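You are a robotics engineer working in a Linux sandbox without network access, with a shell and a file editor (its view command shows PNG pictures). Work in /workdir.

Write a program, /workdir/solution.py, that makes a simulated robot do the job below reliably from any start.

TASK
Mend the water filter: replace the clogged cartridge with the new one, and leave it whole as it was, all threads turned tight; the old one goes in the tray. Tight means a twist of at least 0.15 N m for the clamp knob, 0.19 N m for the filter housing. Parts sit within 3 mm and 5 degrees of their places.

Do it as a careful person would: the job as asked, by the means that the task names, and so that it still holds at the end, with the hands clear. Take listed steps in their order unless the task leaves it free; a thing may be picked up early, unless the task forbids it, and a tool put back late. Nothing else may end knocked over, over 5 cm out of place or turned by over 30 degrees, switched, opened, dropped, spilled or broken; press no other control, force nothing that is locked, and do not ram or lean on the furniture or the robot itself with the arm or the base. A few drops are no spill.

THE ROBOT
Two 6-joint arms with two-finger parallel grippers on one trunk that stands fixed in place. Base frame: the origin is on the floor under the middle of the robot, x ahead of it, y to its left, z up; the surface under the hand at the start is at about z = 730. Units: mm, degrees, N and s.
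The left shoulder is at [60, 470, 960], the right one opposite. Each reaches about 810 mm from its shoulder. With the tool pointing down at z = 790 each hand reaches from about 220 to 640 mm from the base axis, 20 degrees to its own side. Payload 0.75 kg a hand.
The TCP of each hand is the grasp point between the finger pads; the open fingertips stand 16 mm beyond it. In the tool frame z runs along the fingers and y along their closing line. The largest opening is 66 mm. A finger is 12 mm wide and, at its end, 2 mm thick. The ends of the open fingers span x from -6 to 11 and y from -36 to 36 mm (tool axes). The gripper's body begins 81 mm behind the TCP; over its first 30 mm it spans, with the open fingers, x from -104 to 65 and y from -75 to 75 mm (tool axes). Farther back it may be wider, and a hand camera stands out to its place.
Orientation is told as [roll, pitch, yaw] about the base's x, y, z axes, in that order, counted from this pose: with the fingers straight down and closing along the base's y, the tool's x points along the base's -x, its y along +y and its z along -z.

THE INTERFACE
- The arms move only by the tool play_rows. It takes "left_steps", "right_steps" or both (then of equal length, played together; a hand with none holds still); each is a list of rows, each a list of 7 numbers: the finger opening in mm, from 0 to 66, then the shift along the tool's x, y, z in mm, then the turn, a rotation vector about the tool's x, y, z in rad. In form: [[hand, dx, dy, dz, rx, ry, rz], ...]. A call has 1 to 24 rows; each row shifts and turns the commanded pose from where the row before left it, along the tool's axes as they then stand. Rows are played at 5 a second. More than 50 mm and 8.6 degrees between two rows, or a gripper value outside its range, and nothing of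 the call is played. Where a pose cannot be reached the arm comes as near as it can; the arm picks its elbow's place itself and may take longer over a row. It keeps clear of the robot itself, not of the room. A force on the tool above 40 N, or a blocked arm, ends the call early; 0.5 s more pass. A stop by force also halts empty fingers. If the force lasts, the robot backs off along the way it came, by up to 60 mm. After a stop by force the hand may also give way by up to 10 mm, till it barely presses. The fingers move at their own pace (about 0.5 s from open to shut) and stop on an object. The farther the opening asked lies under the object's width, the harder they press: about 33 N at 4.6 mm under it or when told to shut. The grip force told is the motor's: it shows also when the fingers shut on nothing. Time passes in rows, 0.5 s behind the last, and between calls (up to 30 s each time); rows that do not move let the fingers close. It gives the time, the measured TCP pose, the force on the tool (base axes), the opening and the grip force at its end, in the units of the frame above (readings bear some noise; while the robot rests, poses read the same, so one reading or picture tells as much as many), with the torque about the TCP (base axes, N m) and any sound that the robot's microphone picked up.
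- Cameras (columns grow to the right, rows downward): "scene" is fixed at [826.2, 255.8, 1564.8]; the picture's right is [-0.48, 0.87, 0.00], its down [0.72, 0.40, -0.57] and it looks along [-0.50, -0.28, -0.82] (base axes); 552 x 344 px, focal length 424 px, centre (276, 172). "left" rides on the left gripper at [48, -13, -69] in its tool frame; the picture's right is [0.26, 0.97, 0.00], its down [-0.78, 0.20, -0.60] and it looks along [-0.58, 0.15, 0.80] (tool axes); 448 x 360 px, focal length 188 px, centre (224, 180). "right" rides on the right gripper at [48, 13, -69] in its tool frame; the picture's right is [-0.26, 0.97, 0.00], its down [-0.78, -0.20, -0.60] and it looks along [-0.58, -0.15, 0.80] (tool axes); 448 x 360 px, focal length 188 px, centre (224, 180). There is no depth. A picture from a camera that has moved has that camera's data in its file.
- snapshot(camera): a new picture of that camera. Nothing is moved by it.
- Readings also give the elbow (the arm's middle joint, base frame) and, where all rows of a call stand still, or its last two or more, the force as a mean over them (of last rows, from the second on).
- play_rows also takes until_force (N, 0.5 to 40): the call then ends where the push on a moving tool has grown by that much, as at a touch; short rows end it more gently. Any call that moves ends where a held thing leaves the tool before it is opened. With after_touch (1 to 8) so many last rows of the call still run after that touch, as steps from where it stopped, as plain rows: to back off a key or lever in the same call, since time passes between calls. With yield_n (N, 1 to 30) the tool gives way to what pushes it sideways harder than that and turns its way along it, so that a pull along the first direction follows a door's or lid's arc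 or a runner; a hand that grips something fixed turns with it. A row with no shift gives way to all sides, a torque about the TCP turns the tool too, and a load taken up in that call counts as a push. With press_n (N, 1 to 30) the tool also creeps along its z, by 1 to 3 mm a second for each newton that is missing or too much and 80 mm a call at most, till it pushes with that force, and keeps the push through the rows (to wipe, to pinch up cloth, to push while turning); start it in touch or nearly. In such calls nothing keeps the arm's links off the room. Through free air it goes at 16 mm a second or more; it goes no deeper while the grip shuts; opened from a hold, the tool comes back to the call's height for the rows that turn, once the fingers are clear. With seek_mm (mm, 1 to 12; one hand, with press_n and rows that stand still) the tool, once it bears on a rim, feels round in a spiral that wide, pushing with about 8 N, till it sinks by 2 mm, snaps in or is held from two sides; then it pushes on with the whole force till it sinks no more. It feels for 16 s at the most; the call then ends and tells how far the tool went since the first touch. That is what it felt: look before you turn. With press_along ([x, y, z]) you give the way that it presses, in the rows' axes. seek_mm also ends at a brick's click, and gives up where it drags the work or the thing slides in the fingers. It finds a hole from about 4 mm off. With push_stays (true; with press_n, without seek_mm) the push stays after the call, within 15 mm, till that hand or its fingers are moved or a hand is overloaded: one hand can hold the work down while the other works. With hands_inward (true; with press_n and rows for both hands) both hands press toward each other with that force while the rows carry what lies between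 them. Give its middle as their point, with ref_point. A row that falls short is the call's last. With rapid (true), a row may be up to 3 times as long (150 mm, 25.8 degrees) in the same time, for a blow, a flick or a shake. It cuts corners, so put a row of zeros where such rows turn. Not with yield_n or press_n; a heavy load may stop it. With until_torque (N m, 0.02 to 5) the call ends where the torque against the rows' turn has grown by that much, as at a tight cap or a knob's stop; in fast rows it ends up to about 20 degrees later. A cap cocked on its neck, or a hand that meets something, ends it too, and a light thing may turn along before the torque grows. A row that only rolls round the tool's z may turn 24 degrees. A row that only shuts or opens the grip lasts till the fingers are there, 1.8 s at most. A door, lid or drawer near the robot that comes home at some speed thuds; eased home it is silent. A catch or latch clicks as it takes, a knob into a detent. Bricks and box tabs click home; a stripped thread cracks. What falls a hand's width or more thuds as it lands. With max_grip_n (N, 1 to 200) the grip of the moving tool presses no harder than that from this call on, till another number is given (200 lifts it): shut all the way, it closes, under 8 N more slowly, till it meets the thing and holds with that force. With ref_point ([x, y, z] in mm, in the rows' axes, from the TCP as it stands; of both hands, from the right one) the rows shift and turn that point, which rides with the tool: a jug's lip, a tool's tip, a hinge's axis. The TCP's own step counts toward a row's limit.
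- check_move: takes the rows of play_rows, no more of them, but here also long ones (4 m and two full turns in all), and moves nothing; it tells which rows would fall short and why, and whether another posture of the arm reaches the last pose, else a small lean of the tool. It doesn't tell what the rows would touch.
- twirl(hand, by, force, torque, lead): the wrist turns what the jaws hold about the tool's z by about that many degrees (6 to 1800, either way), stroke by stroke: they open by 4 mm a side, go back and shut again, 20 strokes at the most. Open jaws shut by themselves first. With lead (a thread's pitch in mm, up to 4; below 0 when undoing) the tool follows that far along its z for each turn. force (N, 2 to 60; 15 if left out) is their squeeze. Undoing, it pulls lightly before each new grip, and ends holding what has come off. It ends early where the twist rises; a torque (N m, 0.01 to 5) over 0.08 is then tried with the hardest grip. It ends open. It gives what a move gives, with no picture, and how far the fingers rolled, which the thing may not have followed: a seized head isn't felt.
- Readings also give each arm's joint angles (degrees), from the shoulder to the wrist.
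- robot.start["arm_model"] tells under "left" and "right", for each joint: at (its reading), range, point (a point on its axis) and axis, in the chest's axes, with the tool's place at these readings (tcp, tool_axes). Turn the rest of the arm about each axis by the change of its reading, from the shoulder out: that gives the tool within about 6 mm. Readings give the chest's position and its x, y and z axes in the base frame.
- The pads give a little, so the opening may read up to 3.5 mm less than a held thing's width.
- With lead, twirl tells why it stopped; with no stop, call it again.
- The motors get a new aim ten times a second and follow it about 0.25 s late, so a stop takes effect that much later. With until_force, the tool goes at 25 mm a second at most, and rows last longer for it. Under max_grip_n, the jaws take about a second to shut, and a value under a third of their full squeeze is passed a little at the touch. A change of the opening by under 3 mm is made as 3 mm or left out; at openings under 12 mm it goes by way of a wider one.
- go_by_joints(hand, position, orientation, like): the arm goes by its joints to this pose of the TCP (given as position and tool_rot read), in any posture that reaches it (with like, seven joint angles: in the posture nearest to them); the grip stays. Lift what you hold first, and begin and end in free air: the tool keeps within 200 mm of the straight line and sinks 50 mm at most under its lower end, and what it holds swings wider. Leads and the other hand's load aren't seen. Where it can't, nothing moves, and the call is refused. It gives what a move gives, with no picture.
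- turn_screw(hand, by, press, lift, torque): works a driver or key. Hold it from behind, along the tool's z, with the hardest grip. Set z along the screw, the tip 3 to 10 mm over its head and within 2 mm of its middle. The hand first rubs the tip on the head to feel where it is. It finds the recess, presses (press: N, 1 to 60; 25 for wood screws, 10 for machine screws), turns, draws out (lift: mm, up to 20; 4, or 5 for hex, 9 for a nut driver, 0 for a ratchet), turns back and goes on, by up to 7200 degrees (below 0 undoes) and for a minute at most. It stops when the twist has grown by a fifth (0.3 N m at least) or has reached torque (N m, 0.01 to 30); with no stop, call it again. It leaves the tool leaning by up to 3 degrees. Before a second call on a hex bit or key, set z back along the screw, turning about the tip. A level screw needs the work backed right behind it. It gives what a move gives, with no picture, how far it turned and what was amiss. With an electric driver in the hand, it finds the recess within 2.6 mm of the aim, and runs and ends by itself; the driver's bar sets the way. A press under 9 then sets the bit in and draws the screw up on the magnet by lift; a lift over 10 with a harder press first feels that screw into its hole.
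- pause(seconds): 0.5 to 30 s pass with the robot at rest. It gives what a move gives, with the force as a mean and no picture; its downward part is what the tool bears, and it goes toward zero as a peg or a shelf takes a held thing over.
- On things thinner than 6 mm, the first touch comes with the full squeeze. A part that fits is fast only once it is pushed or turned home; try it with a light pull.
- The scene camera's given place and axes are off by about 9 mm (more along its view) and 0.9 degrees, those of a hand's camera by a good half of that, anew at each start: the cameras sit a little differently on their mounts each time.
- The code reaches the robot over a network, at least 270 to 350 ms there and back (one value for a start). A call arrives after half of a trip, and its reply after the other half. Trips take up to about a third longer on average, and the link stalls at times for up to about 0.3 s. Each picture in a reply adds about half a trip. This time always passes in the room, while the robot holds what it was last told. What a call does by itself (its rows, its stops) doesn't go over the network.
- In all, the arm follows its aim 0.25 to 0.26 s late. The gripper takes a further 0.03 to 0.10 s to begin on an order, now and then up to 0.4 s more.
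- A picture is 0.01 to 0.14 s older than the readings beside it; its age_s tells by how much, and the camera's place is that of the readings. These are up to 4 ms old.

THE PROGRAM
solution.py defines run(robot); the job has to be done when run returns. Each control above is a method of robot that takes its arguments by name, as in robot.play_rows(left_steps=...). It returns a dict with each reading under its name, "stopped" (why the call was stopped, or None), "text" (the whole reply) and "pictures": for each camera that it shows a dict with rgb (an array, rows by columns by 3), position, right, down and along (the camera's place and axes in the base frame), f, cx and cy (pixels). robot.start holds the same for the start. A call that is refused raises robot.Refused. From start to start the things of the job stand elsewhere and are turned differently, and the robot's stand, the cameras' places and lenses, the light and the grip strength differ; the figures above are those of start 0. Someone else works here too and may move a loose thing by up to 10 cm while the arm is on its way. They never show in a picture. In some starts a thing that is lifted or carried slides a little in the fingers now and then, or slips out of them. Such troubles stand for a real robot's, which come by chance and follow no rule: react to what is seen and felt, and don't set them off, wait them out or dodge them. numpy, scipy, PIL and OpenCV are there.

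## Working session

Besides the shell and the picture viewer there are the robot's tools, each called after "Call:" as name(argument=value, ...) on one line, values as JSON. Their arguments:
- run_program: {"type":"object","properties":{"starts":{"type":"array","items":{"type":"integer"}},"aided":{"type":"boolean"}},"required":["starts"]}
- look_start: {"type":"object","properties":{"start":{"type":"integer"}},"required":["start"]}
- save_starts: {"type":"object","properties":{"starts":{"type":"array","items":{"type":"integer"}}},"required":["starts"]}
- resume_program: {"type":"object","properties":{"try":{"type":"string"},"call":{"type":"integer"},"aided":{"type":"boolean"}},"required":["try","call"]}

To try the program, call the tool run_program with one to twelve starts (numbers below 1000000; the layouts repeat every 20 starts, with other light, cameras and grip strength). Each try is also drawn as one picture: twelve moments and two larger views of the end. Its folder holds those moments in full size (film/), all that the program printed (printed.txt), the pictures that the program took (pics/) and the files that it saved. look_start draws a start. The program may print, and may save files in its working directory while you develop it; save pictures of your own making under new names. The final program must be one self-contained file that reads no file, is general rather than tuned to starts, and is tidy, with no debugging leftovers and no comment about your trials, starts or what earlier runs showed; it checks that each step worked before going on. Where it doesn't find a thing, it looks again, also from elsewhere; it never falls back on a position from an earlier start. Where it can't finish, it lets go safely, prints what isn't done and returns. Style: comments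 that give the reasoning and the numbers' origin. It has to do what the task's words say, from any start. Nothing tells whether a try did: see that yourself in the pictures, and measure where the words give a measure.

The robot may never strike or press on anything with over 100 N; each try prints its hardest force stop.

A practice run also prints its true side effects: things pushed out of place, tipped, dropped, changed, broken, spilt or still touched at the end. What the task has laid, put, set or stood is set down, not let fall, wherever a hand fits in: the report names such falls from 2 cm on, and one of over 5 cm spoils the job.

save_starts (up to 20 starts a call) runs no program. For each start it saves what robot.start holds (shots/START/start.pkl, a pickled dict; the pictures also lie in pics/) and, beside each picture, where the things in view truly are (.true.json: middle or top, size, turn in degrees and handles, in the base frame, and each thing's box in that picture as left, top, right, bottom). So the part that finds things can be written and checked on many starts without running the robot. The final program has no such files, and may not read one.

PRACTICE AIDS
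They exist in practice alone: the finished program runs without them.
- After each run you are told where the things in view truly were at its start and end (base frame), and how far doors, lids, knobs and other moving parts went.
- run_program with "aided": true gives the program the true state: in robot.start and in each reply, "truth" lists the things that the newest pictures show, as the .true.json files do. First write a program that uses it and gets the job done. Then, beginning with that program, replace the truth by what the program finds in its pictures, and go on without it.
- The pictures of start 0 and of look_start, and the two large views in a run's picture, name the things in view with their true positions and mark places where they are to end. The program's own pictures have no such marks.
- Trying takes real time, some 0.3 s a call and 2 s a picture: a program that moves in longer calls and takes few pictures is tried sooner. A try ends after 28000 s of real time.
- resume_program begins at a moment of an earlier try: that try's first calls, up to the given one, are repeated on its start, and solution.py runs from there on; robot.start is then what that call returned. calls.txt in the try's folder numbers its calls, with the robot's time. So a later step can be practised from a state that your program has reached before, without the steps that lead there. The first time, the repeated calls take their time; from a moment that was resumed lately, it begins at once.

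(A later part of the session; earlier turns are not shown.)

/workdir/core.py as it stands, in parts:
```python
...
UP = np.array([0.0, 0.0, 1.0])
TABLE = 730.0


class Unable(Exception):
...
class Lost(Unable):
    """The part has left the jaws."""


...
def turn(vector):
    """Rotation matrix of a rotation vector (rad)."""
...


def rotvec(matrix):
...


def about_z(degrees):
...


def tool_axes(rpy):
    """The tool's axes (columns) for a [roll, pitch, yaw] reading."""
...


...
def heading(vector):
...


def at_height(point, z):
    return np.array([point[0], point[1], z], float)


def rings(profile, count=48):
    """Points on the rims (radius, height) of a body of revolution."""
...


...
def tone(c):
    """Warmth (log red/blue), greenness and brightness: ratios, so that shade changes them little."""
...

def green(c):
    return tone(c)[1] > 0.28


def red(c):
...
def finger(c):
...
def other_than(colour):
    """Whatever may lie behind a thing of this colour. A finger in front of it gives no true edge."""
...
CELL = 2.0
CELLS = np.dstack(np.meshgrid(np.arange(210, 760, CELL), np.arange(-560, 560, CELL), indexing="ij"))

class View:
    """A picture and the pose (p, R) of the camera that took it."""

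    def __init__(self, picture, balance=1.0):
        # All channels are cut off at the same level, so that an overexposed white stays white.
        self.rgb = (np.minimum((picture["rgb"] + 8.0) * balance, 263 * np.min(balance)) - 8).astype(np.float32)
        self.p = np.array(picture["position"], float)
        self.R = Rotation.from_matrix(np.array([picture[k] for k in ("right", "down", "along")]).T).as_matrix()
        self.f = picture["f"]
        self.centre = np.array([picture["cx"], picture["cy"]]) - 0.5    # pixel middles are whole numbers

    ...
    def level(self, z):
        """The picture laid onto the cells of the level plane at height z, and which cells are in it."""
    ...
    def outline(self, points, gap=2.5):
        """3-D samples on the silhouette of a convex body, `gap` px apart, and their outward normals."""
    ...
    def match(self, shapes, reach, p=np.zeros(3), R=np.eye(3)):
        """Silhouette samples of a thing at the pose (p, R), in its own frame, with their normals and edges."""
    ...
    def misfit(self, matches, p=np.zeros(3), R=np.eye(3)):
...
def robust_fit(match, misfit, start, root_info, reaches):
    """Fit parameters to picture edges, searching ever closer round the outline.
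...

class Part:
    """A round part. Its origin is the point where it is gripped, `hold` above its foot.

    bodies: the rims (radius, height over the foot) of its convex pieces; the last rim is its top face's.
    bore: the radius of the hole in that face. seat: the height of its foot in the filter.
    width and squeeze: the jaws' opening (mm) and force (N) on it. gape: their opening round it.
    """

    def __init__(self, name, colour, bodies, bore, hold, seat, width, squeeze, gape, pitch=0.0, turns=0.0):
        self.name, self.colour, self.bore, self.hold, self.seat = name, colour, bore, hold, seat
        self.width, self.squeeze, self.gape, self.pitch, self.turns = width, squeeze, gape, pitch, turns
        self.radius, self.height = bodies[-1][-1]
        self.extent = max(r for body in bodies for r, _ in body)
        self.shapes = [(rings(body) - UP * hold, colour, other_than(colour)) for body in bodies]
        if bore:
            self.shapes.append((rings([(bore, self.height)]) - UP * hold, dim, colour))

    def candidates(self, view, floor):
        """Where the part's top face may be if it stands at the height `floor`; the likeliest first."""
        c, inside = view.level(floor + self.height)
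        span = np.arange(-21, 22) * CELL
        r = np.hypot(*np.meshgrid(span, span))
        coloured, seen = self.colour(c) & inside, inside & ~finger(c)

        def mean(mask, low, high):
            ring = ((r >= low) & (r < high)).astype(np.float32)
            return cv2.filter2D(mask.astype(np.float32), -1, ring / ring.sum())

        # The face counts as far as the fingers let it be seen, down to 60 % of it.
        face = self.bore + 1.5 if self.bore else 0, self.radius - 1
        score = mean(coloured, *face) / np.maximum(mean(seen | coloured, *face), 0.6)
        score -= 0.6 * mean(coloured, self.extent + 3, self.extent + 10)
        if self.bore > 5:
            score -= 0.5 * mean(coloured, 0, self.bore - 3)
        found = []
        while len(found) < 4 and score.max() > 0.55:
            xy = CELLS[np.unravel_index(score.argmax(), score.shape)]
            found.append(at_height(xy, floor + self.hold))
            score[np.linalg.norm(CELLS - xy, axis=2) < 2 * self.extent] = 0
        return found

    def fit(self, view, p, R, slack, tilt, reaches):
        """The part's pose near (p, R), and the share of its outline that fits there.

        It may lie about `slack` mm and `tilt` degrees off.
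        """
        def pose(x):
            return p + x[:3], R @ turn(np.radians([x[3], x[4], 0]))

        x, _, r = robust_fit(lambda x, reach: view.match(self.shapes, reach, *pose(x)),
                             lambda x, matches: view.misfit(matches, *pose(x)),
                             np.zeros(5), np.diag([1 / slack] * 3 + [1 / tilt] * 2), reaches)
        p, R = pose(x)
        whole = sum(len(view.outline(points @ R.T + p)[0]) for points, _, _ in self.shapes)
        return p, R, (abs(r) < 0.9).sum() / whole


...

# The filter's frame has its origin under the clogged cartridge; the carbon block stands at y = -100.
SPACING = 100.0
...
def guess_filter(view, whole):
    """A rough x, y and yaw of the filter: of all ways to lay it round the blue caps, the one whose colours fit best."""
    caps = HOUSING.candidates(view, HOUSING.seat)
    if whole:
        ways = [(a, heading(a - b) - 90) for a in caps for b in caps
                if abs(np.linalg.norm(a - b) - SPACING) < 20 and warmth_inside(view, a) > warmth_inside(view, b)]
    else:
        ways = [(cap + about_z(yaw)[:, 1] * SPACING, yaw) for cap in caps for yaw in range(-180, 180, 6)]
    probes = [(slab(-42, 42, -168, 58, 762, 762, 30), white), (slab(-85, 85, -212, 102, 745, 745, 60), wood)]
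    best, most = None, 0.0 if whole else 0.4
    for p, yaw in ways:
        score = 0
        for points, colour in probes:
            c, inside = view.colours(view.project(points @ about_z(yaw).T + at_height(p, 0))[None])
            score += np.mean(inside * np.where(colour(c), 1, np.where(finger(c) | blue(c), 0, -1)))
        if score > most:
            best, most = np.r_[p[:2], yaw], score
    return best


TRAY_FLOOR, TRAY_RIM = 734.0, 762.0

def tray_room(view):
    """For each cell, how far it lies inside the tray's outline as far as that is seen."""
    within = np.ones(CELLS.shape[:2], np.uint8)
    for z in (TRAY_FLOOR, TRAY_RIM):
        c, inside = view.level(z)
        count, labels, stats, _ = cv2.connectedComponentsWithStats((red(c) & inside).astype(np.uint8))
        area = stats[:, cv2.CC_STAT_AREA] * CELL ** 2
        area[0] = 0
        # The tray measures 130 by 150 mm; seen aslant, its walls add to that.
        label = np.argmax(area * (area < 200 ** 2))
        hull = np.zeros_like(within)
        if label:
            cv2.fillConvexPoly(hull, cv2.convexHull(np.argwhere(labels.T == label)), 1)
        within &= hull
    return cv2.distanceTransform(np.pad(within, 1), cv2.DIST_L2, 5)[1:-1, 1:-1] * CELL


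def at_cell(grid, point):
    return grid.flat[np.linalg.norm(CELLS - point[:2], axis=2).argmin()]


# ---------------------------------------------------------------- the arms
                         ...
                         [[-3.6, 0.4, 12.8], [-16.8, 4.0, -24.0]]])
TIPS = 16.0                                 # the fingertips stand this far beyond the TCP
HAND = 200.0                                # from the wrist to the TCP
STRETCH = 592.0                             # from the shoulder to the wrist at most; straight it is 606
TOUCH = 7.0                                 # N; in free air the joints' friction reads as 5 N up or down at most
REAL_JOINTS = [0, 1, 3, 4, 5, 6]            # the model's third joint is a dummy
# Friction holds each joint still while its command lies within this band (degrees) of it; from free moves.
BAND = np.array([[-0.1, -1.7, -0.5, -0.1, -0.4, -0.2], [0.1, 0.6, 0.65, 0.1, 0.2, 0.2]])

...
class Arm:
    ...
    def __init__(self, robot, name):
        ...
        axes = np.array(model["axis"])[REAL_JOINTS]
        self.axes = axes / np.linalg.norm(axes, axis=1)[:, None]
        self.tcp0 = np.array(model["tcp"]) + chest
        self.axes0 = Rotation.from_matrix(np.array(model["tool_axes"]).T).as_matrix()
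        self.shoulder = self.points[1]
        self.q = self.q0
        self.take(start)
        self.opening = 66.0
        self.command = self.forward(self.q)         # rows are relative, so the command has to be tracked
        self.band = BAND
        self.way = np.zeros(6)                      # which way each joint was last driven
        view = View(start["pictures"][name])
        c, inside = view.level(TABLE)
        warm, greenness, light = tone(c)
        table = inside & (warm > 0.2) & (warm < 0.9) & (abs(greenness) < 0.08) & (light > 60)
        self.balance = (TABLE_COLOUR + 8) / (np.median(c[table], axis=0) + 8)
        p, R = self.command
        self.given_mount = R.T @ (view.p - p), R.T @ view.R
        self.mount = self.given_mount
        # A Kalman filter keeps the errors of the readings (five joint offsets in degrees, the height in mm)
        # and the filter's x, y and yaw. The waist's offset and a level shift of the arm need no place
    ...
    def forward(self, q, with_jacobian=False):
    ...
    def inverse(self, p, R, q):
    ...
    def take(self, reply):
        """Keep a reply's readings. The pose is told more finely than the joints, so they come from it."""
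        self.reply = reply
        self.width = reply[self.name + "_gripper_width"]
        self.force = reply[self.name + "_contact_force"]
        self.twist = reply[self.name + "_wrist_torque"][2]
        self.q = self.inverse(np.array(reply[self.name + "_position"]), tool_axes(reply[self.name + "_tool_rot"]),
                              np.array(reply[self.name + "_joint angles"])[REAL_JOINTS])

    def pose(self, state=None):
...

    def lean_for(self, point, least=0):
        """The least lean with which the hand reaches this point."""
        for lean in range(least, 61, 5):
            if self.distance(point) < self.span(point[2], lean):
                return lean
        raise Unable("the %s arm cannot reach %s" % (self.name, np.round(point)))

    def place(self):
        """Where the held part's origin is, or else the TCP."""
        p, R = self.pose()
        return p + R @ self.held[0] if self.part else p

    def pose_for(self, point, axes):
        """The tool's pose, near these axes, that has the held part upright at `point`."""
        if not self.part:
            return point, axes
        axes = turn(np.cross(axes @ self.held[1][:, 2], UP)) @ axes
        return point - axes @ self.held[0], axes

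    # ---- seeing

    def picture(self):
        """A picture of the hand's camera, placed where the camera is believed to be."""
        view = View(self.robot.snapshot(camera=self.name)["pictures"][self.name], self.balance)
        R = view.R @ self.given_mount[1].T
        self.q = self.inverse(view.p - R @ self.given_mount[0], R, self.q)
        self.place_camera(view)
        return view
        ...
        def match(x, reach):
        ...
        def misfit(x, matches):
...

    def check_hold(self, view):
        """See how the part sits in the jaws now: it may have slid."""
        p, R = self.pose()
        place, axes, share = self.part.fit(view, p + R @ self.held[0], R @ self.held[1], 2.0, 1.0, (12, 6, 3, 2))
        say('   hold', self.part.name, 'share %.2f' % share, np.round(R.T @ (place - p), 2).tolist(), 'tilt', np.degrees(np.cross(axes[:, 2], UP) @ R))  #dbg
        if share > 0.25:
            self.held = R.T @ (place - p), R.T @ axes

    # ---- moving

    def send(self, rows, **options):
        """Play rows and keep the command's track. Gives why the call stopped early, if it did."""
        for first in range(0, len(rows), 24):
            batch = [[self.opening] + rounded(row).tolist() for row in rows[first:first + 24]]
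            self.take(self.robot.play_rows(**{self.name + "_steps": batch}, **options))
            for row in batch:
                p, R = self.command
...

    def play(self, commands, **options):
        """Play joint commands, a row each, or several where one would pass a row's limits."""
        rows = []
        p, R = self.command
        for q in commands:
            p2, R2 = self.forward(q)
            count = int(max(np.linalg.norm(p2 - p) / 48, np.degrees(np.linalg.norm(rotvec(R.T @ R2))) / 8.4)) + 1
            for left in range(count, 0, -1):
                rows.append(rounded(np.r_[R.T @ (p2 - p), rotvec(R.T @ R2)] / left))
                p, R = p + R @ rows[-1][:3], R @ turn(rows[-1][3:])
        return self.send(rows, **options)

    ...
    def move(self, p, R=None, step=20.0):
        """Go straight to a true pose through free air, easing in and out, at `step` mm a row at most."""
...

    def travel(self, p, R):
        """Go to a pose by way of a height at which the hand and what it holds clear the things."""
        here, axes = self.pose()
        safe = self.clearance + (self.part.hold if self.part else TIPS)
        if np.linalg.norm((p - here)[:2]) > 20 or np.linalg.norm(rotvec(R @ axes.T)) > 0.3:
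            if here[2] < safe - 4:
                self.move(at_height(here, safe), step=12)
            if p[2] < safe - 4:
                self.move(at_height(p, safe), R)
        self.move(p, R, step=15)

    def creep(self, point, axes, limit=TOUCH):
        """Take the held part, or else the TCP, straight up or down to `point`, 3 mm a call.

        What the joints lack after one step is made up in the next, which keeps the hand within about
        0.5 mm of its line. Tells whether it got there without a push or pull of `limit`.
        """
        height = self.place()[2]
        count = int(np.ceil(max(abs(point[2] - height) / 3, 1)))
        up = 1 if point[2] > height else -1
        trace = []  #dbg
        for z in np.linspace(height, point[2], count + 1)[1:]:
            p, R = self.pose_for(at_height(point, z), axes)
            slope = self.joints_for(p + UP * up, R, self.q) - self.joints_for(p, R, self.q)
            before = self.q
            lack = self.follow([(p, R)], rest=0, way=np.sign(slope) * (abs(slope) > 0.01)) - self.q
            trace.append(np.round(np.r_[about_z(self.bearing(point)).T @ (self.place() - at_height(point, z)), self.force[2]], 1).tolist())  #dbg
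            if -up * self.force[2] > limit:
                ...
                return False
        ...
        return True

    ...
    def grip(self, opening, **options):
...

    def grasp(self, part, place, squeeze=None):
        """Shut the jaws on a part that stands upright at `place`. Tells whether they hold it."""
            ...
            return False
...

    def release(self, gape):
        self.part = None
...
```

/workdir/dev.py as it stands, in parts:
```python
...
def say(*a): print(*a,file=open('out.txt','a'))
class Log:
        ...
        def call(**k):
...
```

View /workdir/tmp/z.png

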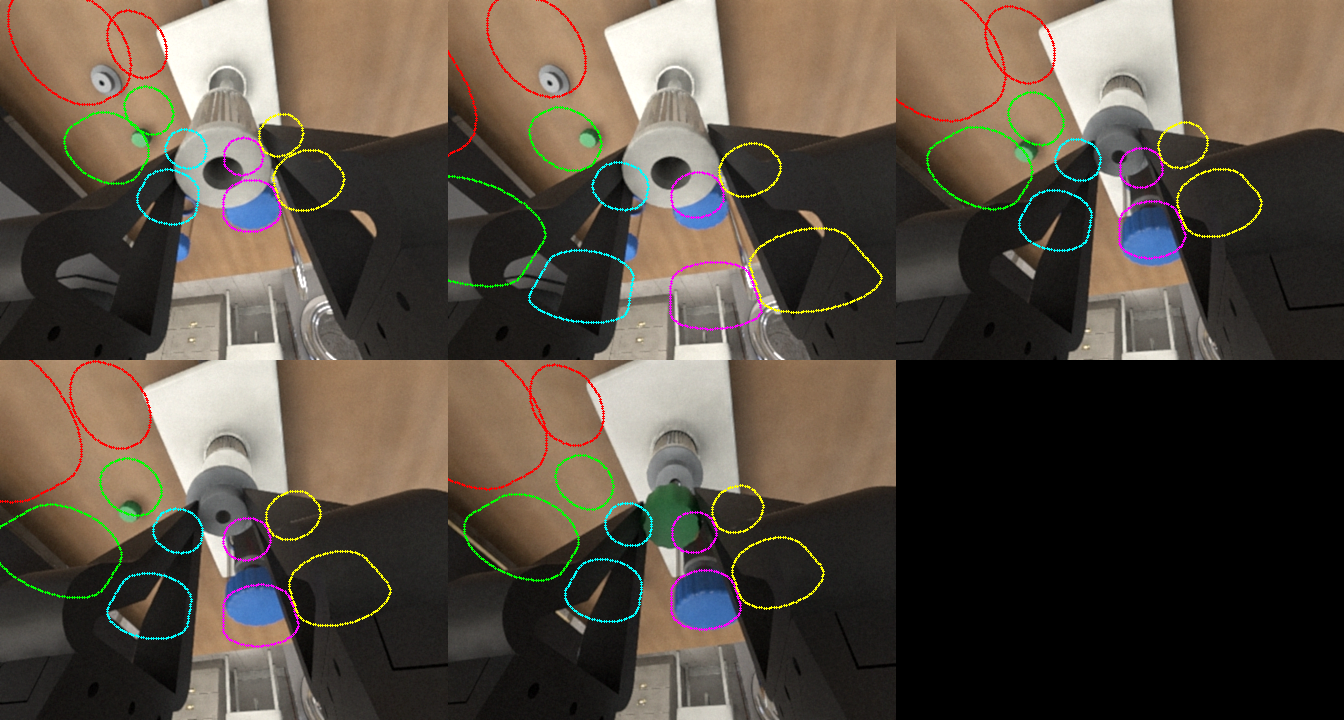

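```bash
cd /workdir && cp core.py core_v2.py && cp job.py job_v2.py && python3 - <<'EOF'
s=open('core.py').read()
def rep(a,b,n=1):
    global s
    assert s.count(a)>=1,a
    assert n!=1 or s.count(a)==1,a
    s=s.replace(a,b)
def between(a,b,new):
    global s
    i=s.index(a); j=s.index(b,i) if b else len(s)
    s=s[:i]+new+s[j:]

rep('''    """The part has left the jaws."""
''','''    """A part has left the jaws."""

    def __init__(self, arm, part):
        super().__init__("the %s slipped out of the %s hand" % (part.name, arm.name))
        self.arm, self.part = arm, part
''')
rep('''def at_height(point, z):''','''def wrapped(degrees):
    return (degrees + 180) % 360 - 180


def stands(axes):
    """Whether a part with these axes is nearer to upright than to lying."""
    return abs(axes[2, 2]) > 0.7


def at_height(point, z):''')
rep('''def green(c):''','''def grey(c):
    warm, greenness, light = tone(c)
    return (abs(warm) < 0.25) & (abs(greenness) < 0.12) & (light > 55)


def green(c):''')

between('class Part:','# The filter\'s frame has its origin','''class Part:
    """A round part. Its origin is the point where it is gripped, `hold` above its foot.

    bodies: the rims (radius, height over the foot) of its convex pieces; the last rim is its top face's.
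    bore: the radius of the hole in that face. behind: the colours that its outline is seen against.
    seat: the height of its foot in the filter. sunk: a foot under this height is past the rim that could stop it.
    width and squeeze: the jaws' opening (mm) and force (N) on it. gape: their opening round it.
    pitch, turns: its thread. tight: the twist (N m) to turn it to, by steps of `nudge` degrees.
    """

    def __init__(self, name, colour, bodies, bore, hold, seat, sunk, width, squeeze, gape,
                 behind=None, pitch=0.0, turns=0.0, tight=0.0, nudge=0.0):
        self.name, self.colour, self.bore, self.hold, self.seat, self.sunk = name, colour, bore, hold, seat, sunk
        self.width, self.squeeze, self.gape = width, squeeze, gape
        self.pitch, self.thread, self.tight, self.nudge = pitch, pitch * turns, tight, nudge
        self.radius, self.height = bodies[-1][-1]
        self.extent = max(r for body in bodies for r, _ in body)
        self.bodies = [(rings(body) - UP * hold, colour, behind or other_than(colour)) for body in bodies]
        self.shapes = self.bodies + ([(rings([(bore, self.height)]) - UP * hold, dim, colour)] if bore else [])

    def middle(self, p, R):
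        return p + R[:, 2] * (self.height / 2 - self.hold)

    def reversed(self, p, R):
        """The same pose with top and foot changed over; a cartridge's ends are alike."""
        return 2 * self.middle(p, R) - p, R * [1, -1, -1]

    def over(self, R):
        """How far the TCP is over the origin when the fingertips are level with the part's highest point."""
        return (self.height - self.hold if stands(R) else self.extent) + TIPS

    def standing(self, view, floor):
        """Where the part's origin may be if it stands at the height `floor`, judged by its top face."""
        c, inside = view.level(floor + self.height)
        r = np.hypot(*NEARBY)
        coloured, seen = self.colour(c) & inside, inside & ~finger(c)

        def mean(mask, low, high):
            return share_round(mask, (r >= low) & (r < high))

        # The face counts as far as the fingers let it be seen, down to 60 % of it.
        face = self.bore + 1.5 if self.bore else 0, self.radius - 1
        score = mean(coloured, *face) / np.maximum(mean(seen | coloured, *face), 0.6)
        score -= 0.6 * mean(coloured, self.extent + 3, self.extent + 10)
        if self.bore > 5:
            score -= 0.5 * mean(coloured, 0, self.bore - 3)
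        return [at_height(CELLS[cell], floor + self.hold) for cell in peaks(score, 0.55, 2 * self.extent)]

    def lying(self, view, floor):
        """The poses in which a cartridge may lie on its side, judged by a patch of its colour and size."""
        c, inside = view.level(floor + self.extent)
        coloured = self.colour(c) & inside
        ways, scores = [about_z(a) @ turn([0, np.pi / 2, 0]) for a in range(0, 180, 15)], []
        for R in ways:
            along = abs(NEARBY[0] * R[0, 2] + NEARBY[1] * R[1, 2]) - self.height / 2
            across = abs(NEARBY[0] * R[0, 1] + NEARBY[1] * R[1, 1]) - self.extent
            # Seen aslant the patch is larger than the part, most of all in its length.
            margin = np.maximum(along - 14, across - 7)
            scores.append(share_round(coloured, np.maximum(along, across) < -2)
                          - 0.7 * share_round(coloured, (margin > 0) & (margin < 8)))
        poses = []
        for cell in peaks(np.max(scores, axis=0), 0.45, self.height):
            R = ways[np.argmax([score[cell] for score in scores])]
            pose = at_height(CELLS[cell], floor + self.extent) - self.middle(np.zeros(3), R), R
            poses.append(pose if (view.p - pose[0]) @ R[:, 2] > 0 else self.reversed(*pose))
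        return poses

    def fit(self, view, p, R, slack, tilt, reaches):
        """The part's pose near (p, R), and the share of its outline that fits there.

        It may lie about `slack` mm (one figure, or one for each axis) and `tilt` degrees off.
        """
        def pose(x):
            return p + x[:3], R @ turn(np.radians([x[3], x[4], 0]))

        ray = view.p - p - R[:, 2] * (self.height - self.hold)
        shapes = self.shapes if ray @ R[:, 2] > 0.25 * np.linalg.norm(ray) else self.bodies
        x, _, r = robust_fit(lambda x, reach: view.match(shapes, reach, *pose(x)),
                             lambda x, matches: view.misfit(matches, *pose(x)),
                             np.zeros(5), np.diag(1 / np.r_[np.ones(3) * slack, tilt, tilt]), reaches)
        p, R = pose(x)
        whole = sum(len(view.outline(points @ R.T + p)[0]) for points, _, _ in shapes)
        return p, R, (abs(r) < 0.9).sum() / whole


# The twists aimed at are about twice those asked for, since up to 0.1 N m of a reading is friction.
# One nudge adds 0.15 N m at most.
TUBE = [(19.6, 0), (20, 68), (20, 72)]
HOUSING = Part("housing", blue, [[(28.6, 0.4), (28.6, 12)], [(28.7, 100.6), (28.7, 120)]], bore=0, hold=111,
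               seat=764, sunk=777, width=55.5, squeeze=30, gape=66, pitch=4, turns=2.5, tight=0.43, nudge=1.2)
KNOB = Part("clamp knob", green, [[(13.2, 2), (13.2, 19)]], bore=0, hold=17,
            seat=852, sunk=862, width=25.3, squeeze=30, gape=42, pitch=1, turns=6, tight=0.34, nudge=2.0)
PLATE = Part("seal plate", grey, [[(19.5, 0), (19.5, 4)], [(12, 4), (12, 16)]], bore=3.7, hold=21,
             seat=836, sunk=846, width=23, squeeze=30, gape=35, behind=lambda c: ~finger(c))
CLOGGED = Part("clogged cartridge", amber, [TUBE], bore=8, hold=52, seat=764, sunk=785, width=38.6, squeeze=16, gape=60)
FRESH = Part("new cartridge", white, [TUBE], bore=8, hold=52, seat=764, sunk=785, width=38.6, squeeze=16, gape=60)

''')
rep('''

class View:''','''NEARBY = np.meshgrid(*[np.arange(-33, 34) * CELL] * 2, indexing="ij")


def share_round(mask, patch):
    """For each cell, the share of a patch round it (given on NEARBY) that the mask covers."""
    return cv2.filter2D(mask.astype(np.float32), -1, patch.astype(np.float32) / np.float32(patch.sum()))


def peaks(score, least, apart):
    """Up to four cells with the highest scores, the best first."""
    found = []
    while len(found) < 4 and score.max() > least:
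        found.append(np.unravel_index(score.argmax(), score.shape))
        score = score * (np.linalg.norm(CELLS - CELLS[found[-1]], axis=2) > apart)
    return found


class View:''')
rep('HOUSING.candidates(view','HOUSING.standing(view')
between('def tray_room(view):','def at_cell','''def tray_room(view):
    """For each cell, how far it lies inside the tray's outline as far as that is seen."""
    within = np.ones(CELLS.shape[:2], np.uint8)
    for z in (TRAY_FLOOR, TRAY_RIM):
        c, inside = view.level(z)
        mask = cv2.morphologyEx((red(c) & inside).astype(np.uint8), cv2.MORPH_OPEN, np.ones((3, 3)))
        # A cartridge or a finger may cut the red patch in two, so patches up to 100 mm apart count as one.
        _, labels = cv2.connectedComponents(cv2.dilate(mask, np.ones((51, 51))))
        labels = labels * mask
        area = np.bincount(labels.ravel()) * CELL ** 2
        area[0] = 0
        # The tray measures 130 by 150 mm; seen aslant, its walls add to that.
        label = np.argmax(area * (area < 200 ** 2))
        hull = np.zeros_like(within)
        if label:
            cv2.fillConvexPoly(hull, cv2.convexHull(np.argwhere(labels.T == label)), 1)
        within &= hull
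    return cv2.distanceTransform(np.pad(within, 1), cv2.DIST_L2, 5)[1:-1, 1:-1] * CELL


''')
rep('''TIPS = 16.0                                 # the fingertips stand this far beyond the TCP
''','''# Sections through a finger (z, x from and to, thickness), and points on the front of the gripper's body.
FINGER_SECTIONS = [(16, -6, 11, 3), (-9, -13, 13, 13), (-30, -18, 16, 22), (-55, -25, 20, 32)]
BODY = np.array([[x, y, -81] for x in np.linspace(-104, 65, 12) for y in np.linspace(-75, 75, 11)])
''')
rep('''TABLE = 730.0
''','''TABLE = 730.0
TIPS = 16.0                                 # the fingertips stand this far beyond the TCP
''')
rep("BAND = np.array([[-0.1, -1.7, -0.5, -0.1, -0.4, -0.2], [0.1, 0.6, 0.65, 0.1, 0.2, 0.2]])","BAND = np.array([[-0.15, -1.9, -0.6, -0.05, -0.5, -0.2], [0.15, 0.1, 0.35, 0.05, 0.15, 0.2]])")
rep('''        self.command = self.forward(self.q)         # rows are relative, so the command has to be tracked
''','''        self.command = self.forward(self.q)         # rows are relative, so the command has to be tracked
        self.tracked = False                        # at the start and after a stop it is only roughly known
''')
rep('''        self.twist = reply[self.name + "_wrist_torque"][2]
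        self.q = self.inverse(np.array(reply[self.name + "_position"]), tool_axes(reply[self.name + "_tool_rot"]),
                              np.array(reply[self.name + "_joint angles"])[REAL_JOINTS])
''','''        axes = tool_axes(reply[self.name + "_tool_rot"])
        self.twist = -axes[:, 2] @ reply[self.name + "_wrist_torque"]       # against a clockwise roll
        self.q = self.inverse(np.array(reply[self.name + "_position"]), axes,
                              np.array(reply[self.name + "_joint angles"])[REAL_JOINTS])
''')
rep("for lean in range(least, 61, 5):","for lean in range(0, 41, 5):")
rep("def lean_for(self, point, least=0):","def lean_for(self, point):")
rep('''    def place(self):''','''    def reaches(self, p, R):
        """Whether a pose is within reach, with the wrist bent by 12 degrees at least; a straight one is singular."""
        wrist = p - HAND * R[:, 2] - self.shoulder
        stretch = np.linalg.norm(wrist)
        if stretch > STRETCH:
            return False
        slope = np.arcsin(wrist[2] / stretch) - np.arccos(stretch / STRAIGHT)
        forearm = about_z(heading(wrist)) @ [np.cos(slope), 0, np.sin(slope)]
        return forearm @ R[:, 2] < np.cos(np.radians(12))

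    def bulk(self, gape):
        """Points on the hand and on what it holds, in the tool's axes."""
        fingers = [[x, side * (gape / 2 + y), z] for z, *xs, thickness in FINGER_SECTIONS
                   for x in xs for y in (0, thickness) for side in (-1, 1)]
        held = [points[::4] @ self.held[1].T + self.held[0] for points, _, _ in self.part.bodies] if self.part else []
        return np.vstack([BODY, fingers, *held])

    def place(self):''')
rep('''STRETCH = 592.0                             # from the shoulder to the wrist at most; straight it is 606
''','''STRAIGHT, STRETCH = 606.0, 592.0            # from the shoulder to the wrist: straight, and the most that is used
''')
between('    def pose_for(self, point, axes):','    # ---- seeing','''    def pose_for(self, point, axes):
        """The tool's pose, near these axes, that has the held part at `point`, truly upright or truly level."""
        if not self.part:
            return point, axes
        part = axes @ self.held[1]
        wanted = UP if stands(part) else at_height(part[:, 2], 0)
        axes = Rotation.align_vectors([wanted], [part[:, 2]])[0].as_matrix() @ axes
        return point - axes @ self.held[0], axes

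''')
between('    def check_hold(self, view):','    # ---- moving','''    def check_hold(self, view):
        """See how the part sits in the jaws now: it may have slid down, as far as the fingertips reach."""
        p, R = self.pose()
        place, axes = p + R @ self.held[0], R @ self.held[1]
        most = 0.25
        for slide in np.arange(0, self.part.over(axes) - 4, 6):
            seen, turned, share = self.part.fit(view, place - UP * slide, axes, 2.0, 1.0, (10, 6, 3, 2))
            say('   hold', self.part.name, slide, 'share %.2f' % share, np.round(R.T @ (seen - p), 2).tolist(), 'tilt', np.degrees(np.cross(turned[:, 2], axes[:, 2]) @ R)) if share > most or not slide else 0  #dbg
            if share > most:
                self.held, most = (R.T @ (seen - p), R.T @ turned), share + 0.04

''')
rep('''                self.command = self.forward(self.q)
            if self.part and self.width < self.part.width - 8:
                name, self.part = self.part.name, None
                raise Lost("the %s slipped out of the %s hand" % (name, self.name))
''','''                self.command, self.tracked = self.forward(self.q), False
            if self.part and (self.width < self.part.width - 8 or "left the tool" in (self.reply["stopped"] or "")):
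                part, self.part = self.part, None
                raise Lost(self, part)
''')
rep('''    def play(self, commands, **options):''','''    def retrack(self):
        """Make the robot's command what it is believed to be. This takes an absolute move, in free air."""
        p, R = self.forward(self.q + self.band.mean(0))
        rpy = Rotation.from_matrix(R * [-1, 1, -1]).as_euler("xyz", degrees=True)
        try:
            self.take(self.robot.go_by_joints(hand=self.name, position=p.tolist(), orientation=rpy.tolist(),
                                              like=self.reply[self.name + "_joint angles"]))
        except self.robot.Refused:
            return
        self.command, self.tracked = (p, R), True

    def play(self, commands, **options):''')
between('    def travel(self, p, R):','        height = self.place()[2]','''    def travel(self, p, R):
        """Go to a pose by way of a height at which the hand and what it holds clear the things."""
        here, axes = self.pose()
        hang = np.linalg.norm(self.held[0] - self.held[1][:, 2] * self.part.hold) if self.part else 0
        safe = self.clearance + max(hang, TIPS)
        if np.linalg.norm((p - here)[:2]) > 20 or np.linalg.norm(rotvec(R @ axes.T)) > 0.3:
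            if here[2] < safe - 4:
                self.move(at_height(here, safe), step=12)
            if not self.tracked:
                self.retrack()
            if p[2] < safe - 4:
                self.move(at_height(p, safe), R)
        self.move(p, R, step=15)

    def creep(self, point, axes, limit=TOUCH, step=3.0):
        """Take the held part, or else the TCP, straight up or down to `point`, `step` mm a call.

        What the joints lack after one step is made up in the next, which keeps the hand within about
        0.5 mm of its line. Tells whether it got there without a push or pull of `limit`.
        """
''')
rep("abs(point[2] - height) / 3, 1)","abs(point[2] - height) / step, 1)")
between('    def grasp(self, part, place','    def release','''    def grasp(self, part, place, axes=np.eye(3), squeeze=None):
        """Shut the jaws on a part that has this pose. Tells whether they hold it."""
        self.grip(0, max_grip_n=squeeze or part.squeeze)
        if abs(self.width - part.width) > 2.5:
            return False
        p, R = self.pose()
        # The jaws centre and square the part along their closing line.
        axes = R.T @ axes
        axes = Rotation.align_vectors([axes[:, 2] * [1, 0, 1]], [axes[:, 2]])[0].as_matrix() @ axes
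        self.part, self.held = part, (R.T @ (place - p) * [1, 0, 1], axes)
        return True

''')
open('core.py','w').write(s)
EOF
python3 -c "
import scipy; print(scipy.__version__)
from core import *
print(Rotation.align_vectors([UP],[np.array([.5,0,.866])])[0].as_rotvec(), Rotation.align_vectors([UP],[UP])[0].as_rotvec())"
```

```text
1.16.1
[ 0.         -0.52361148  0.        ] [0. 0. 0.]
```

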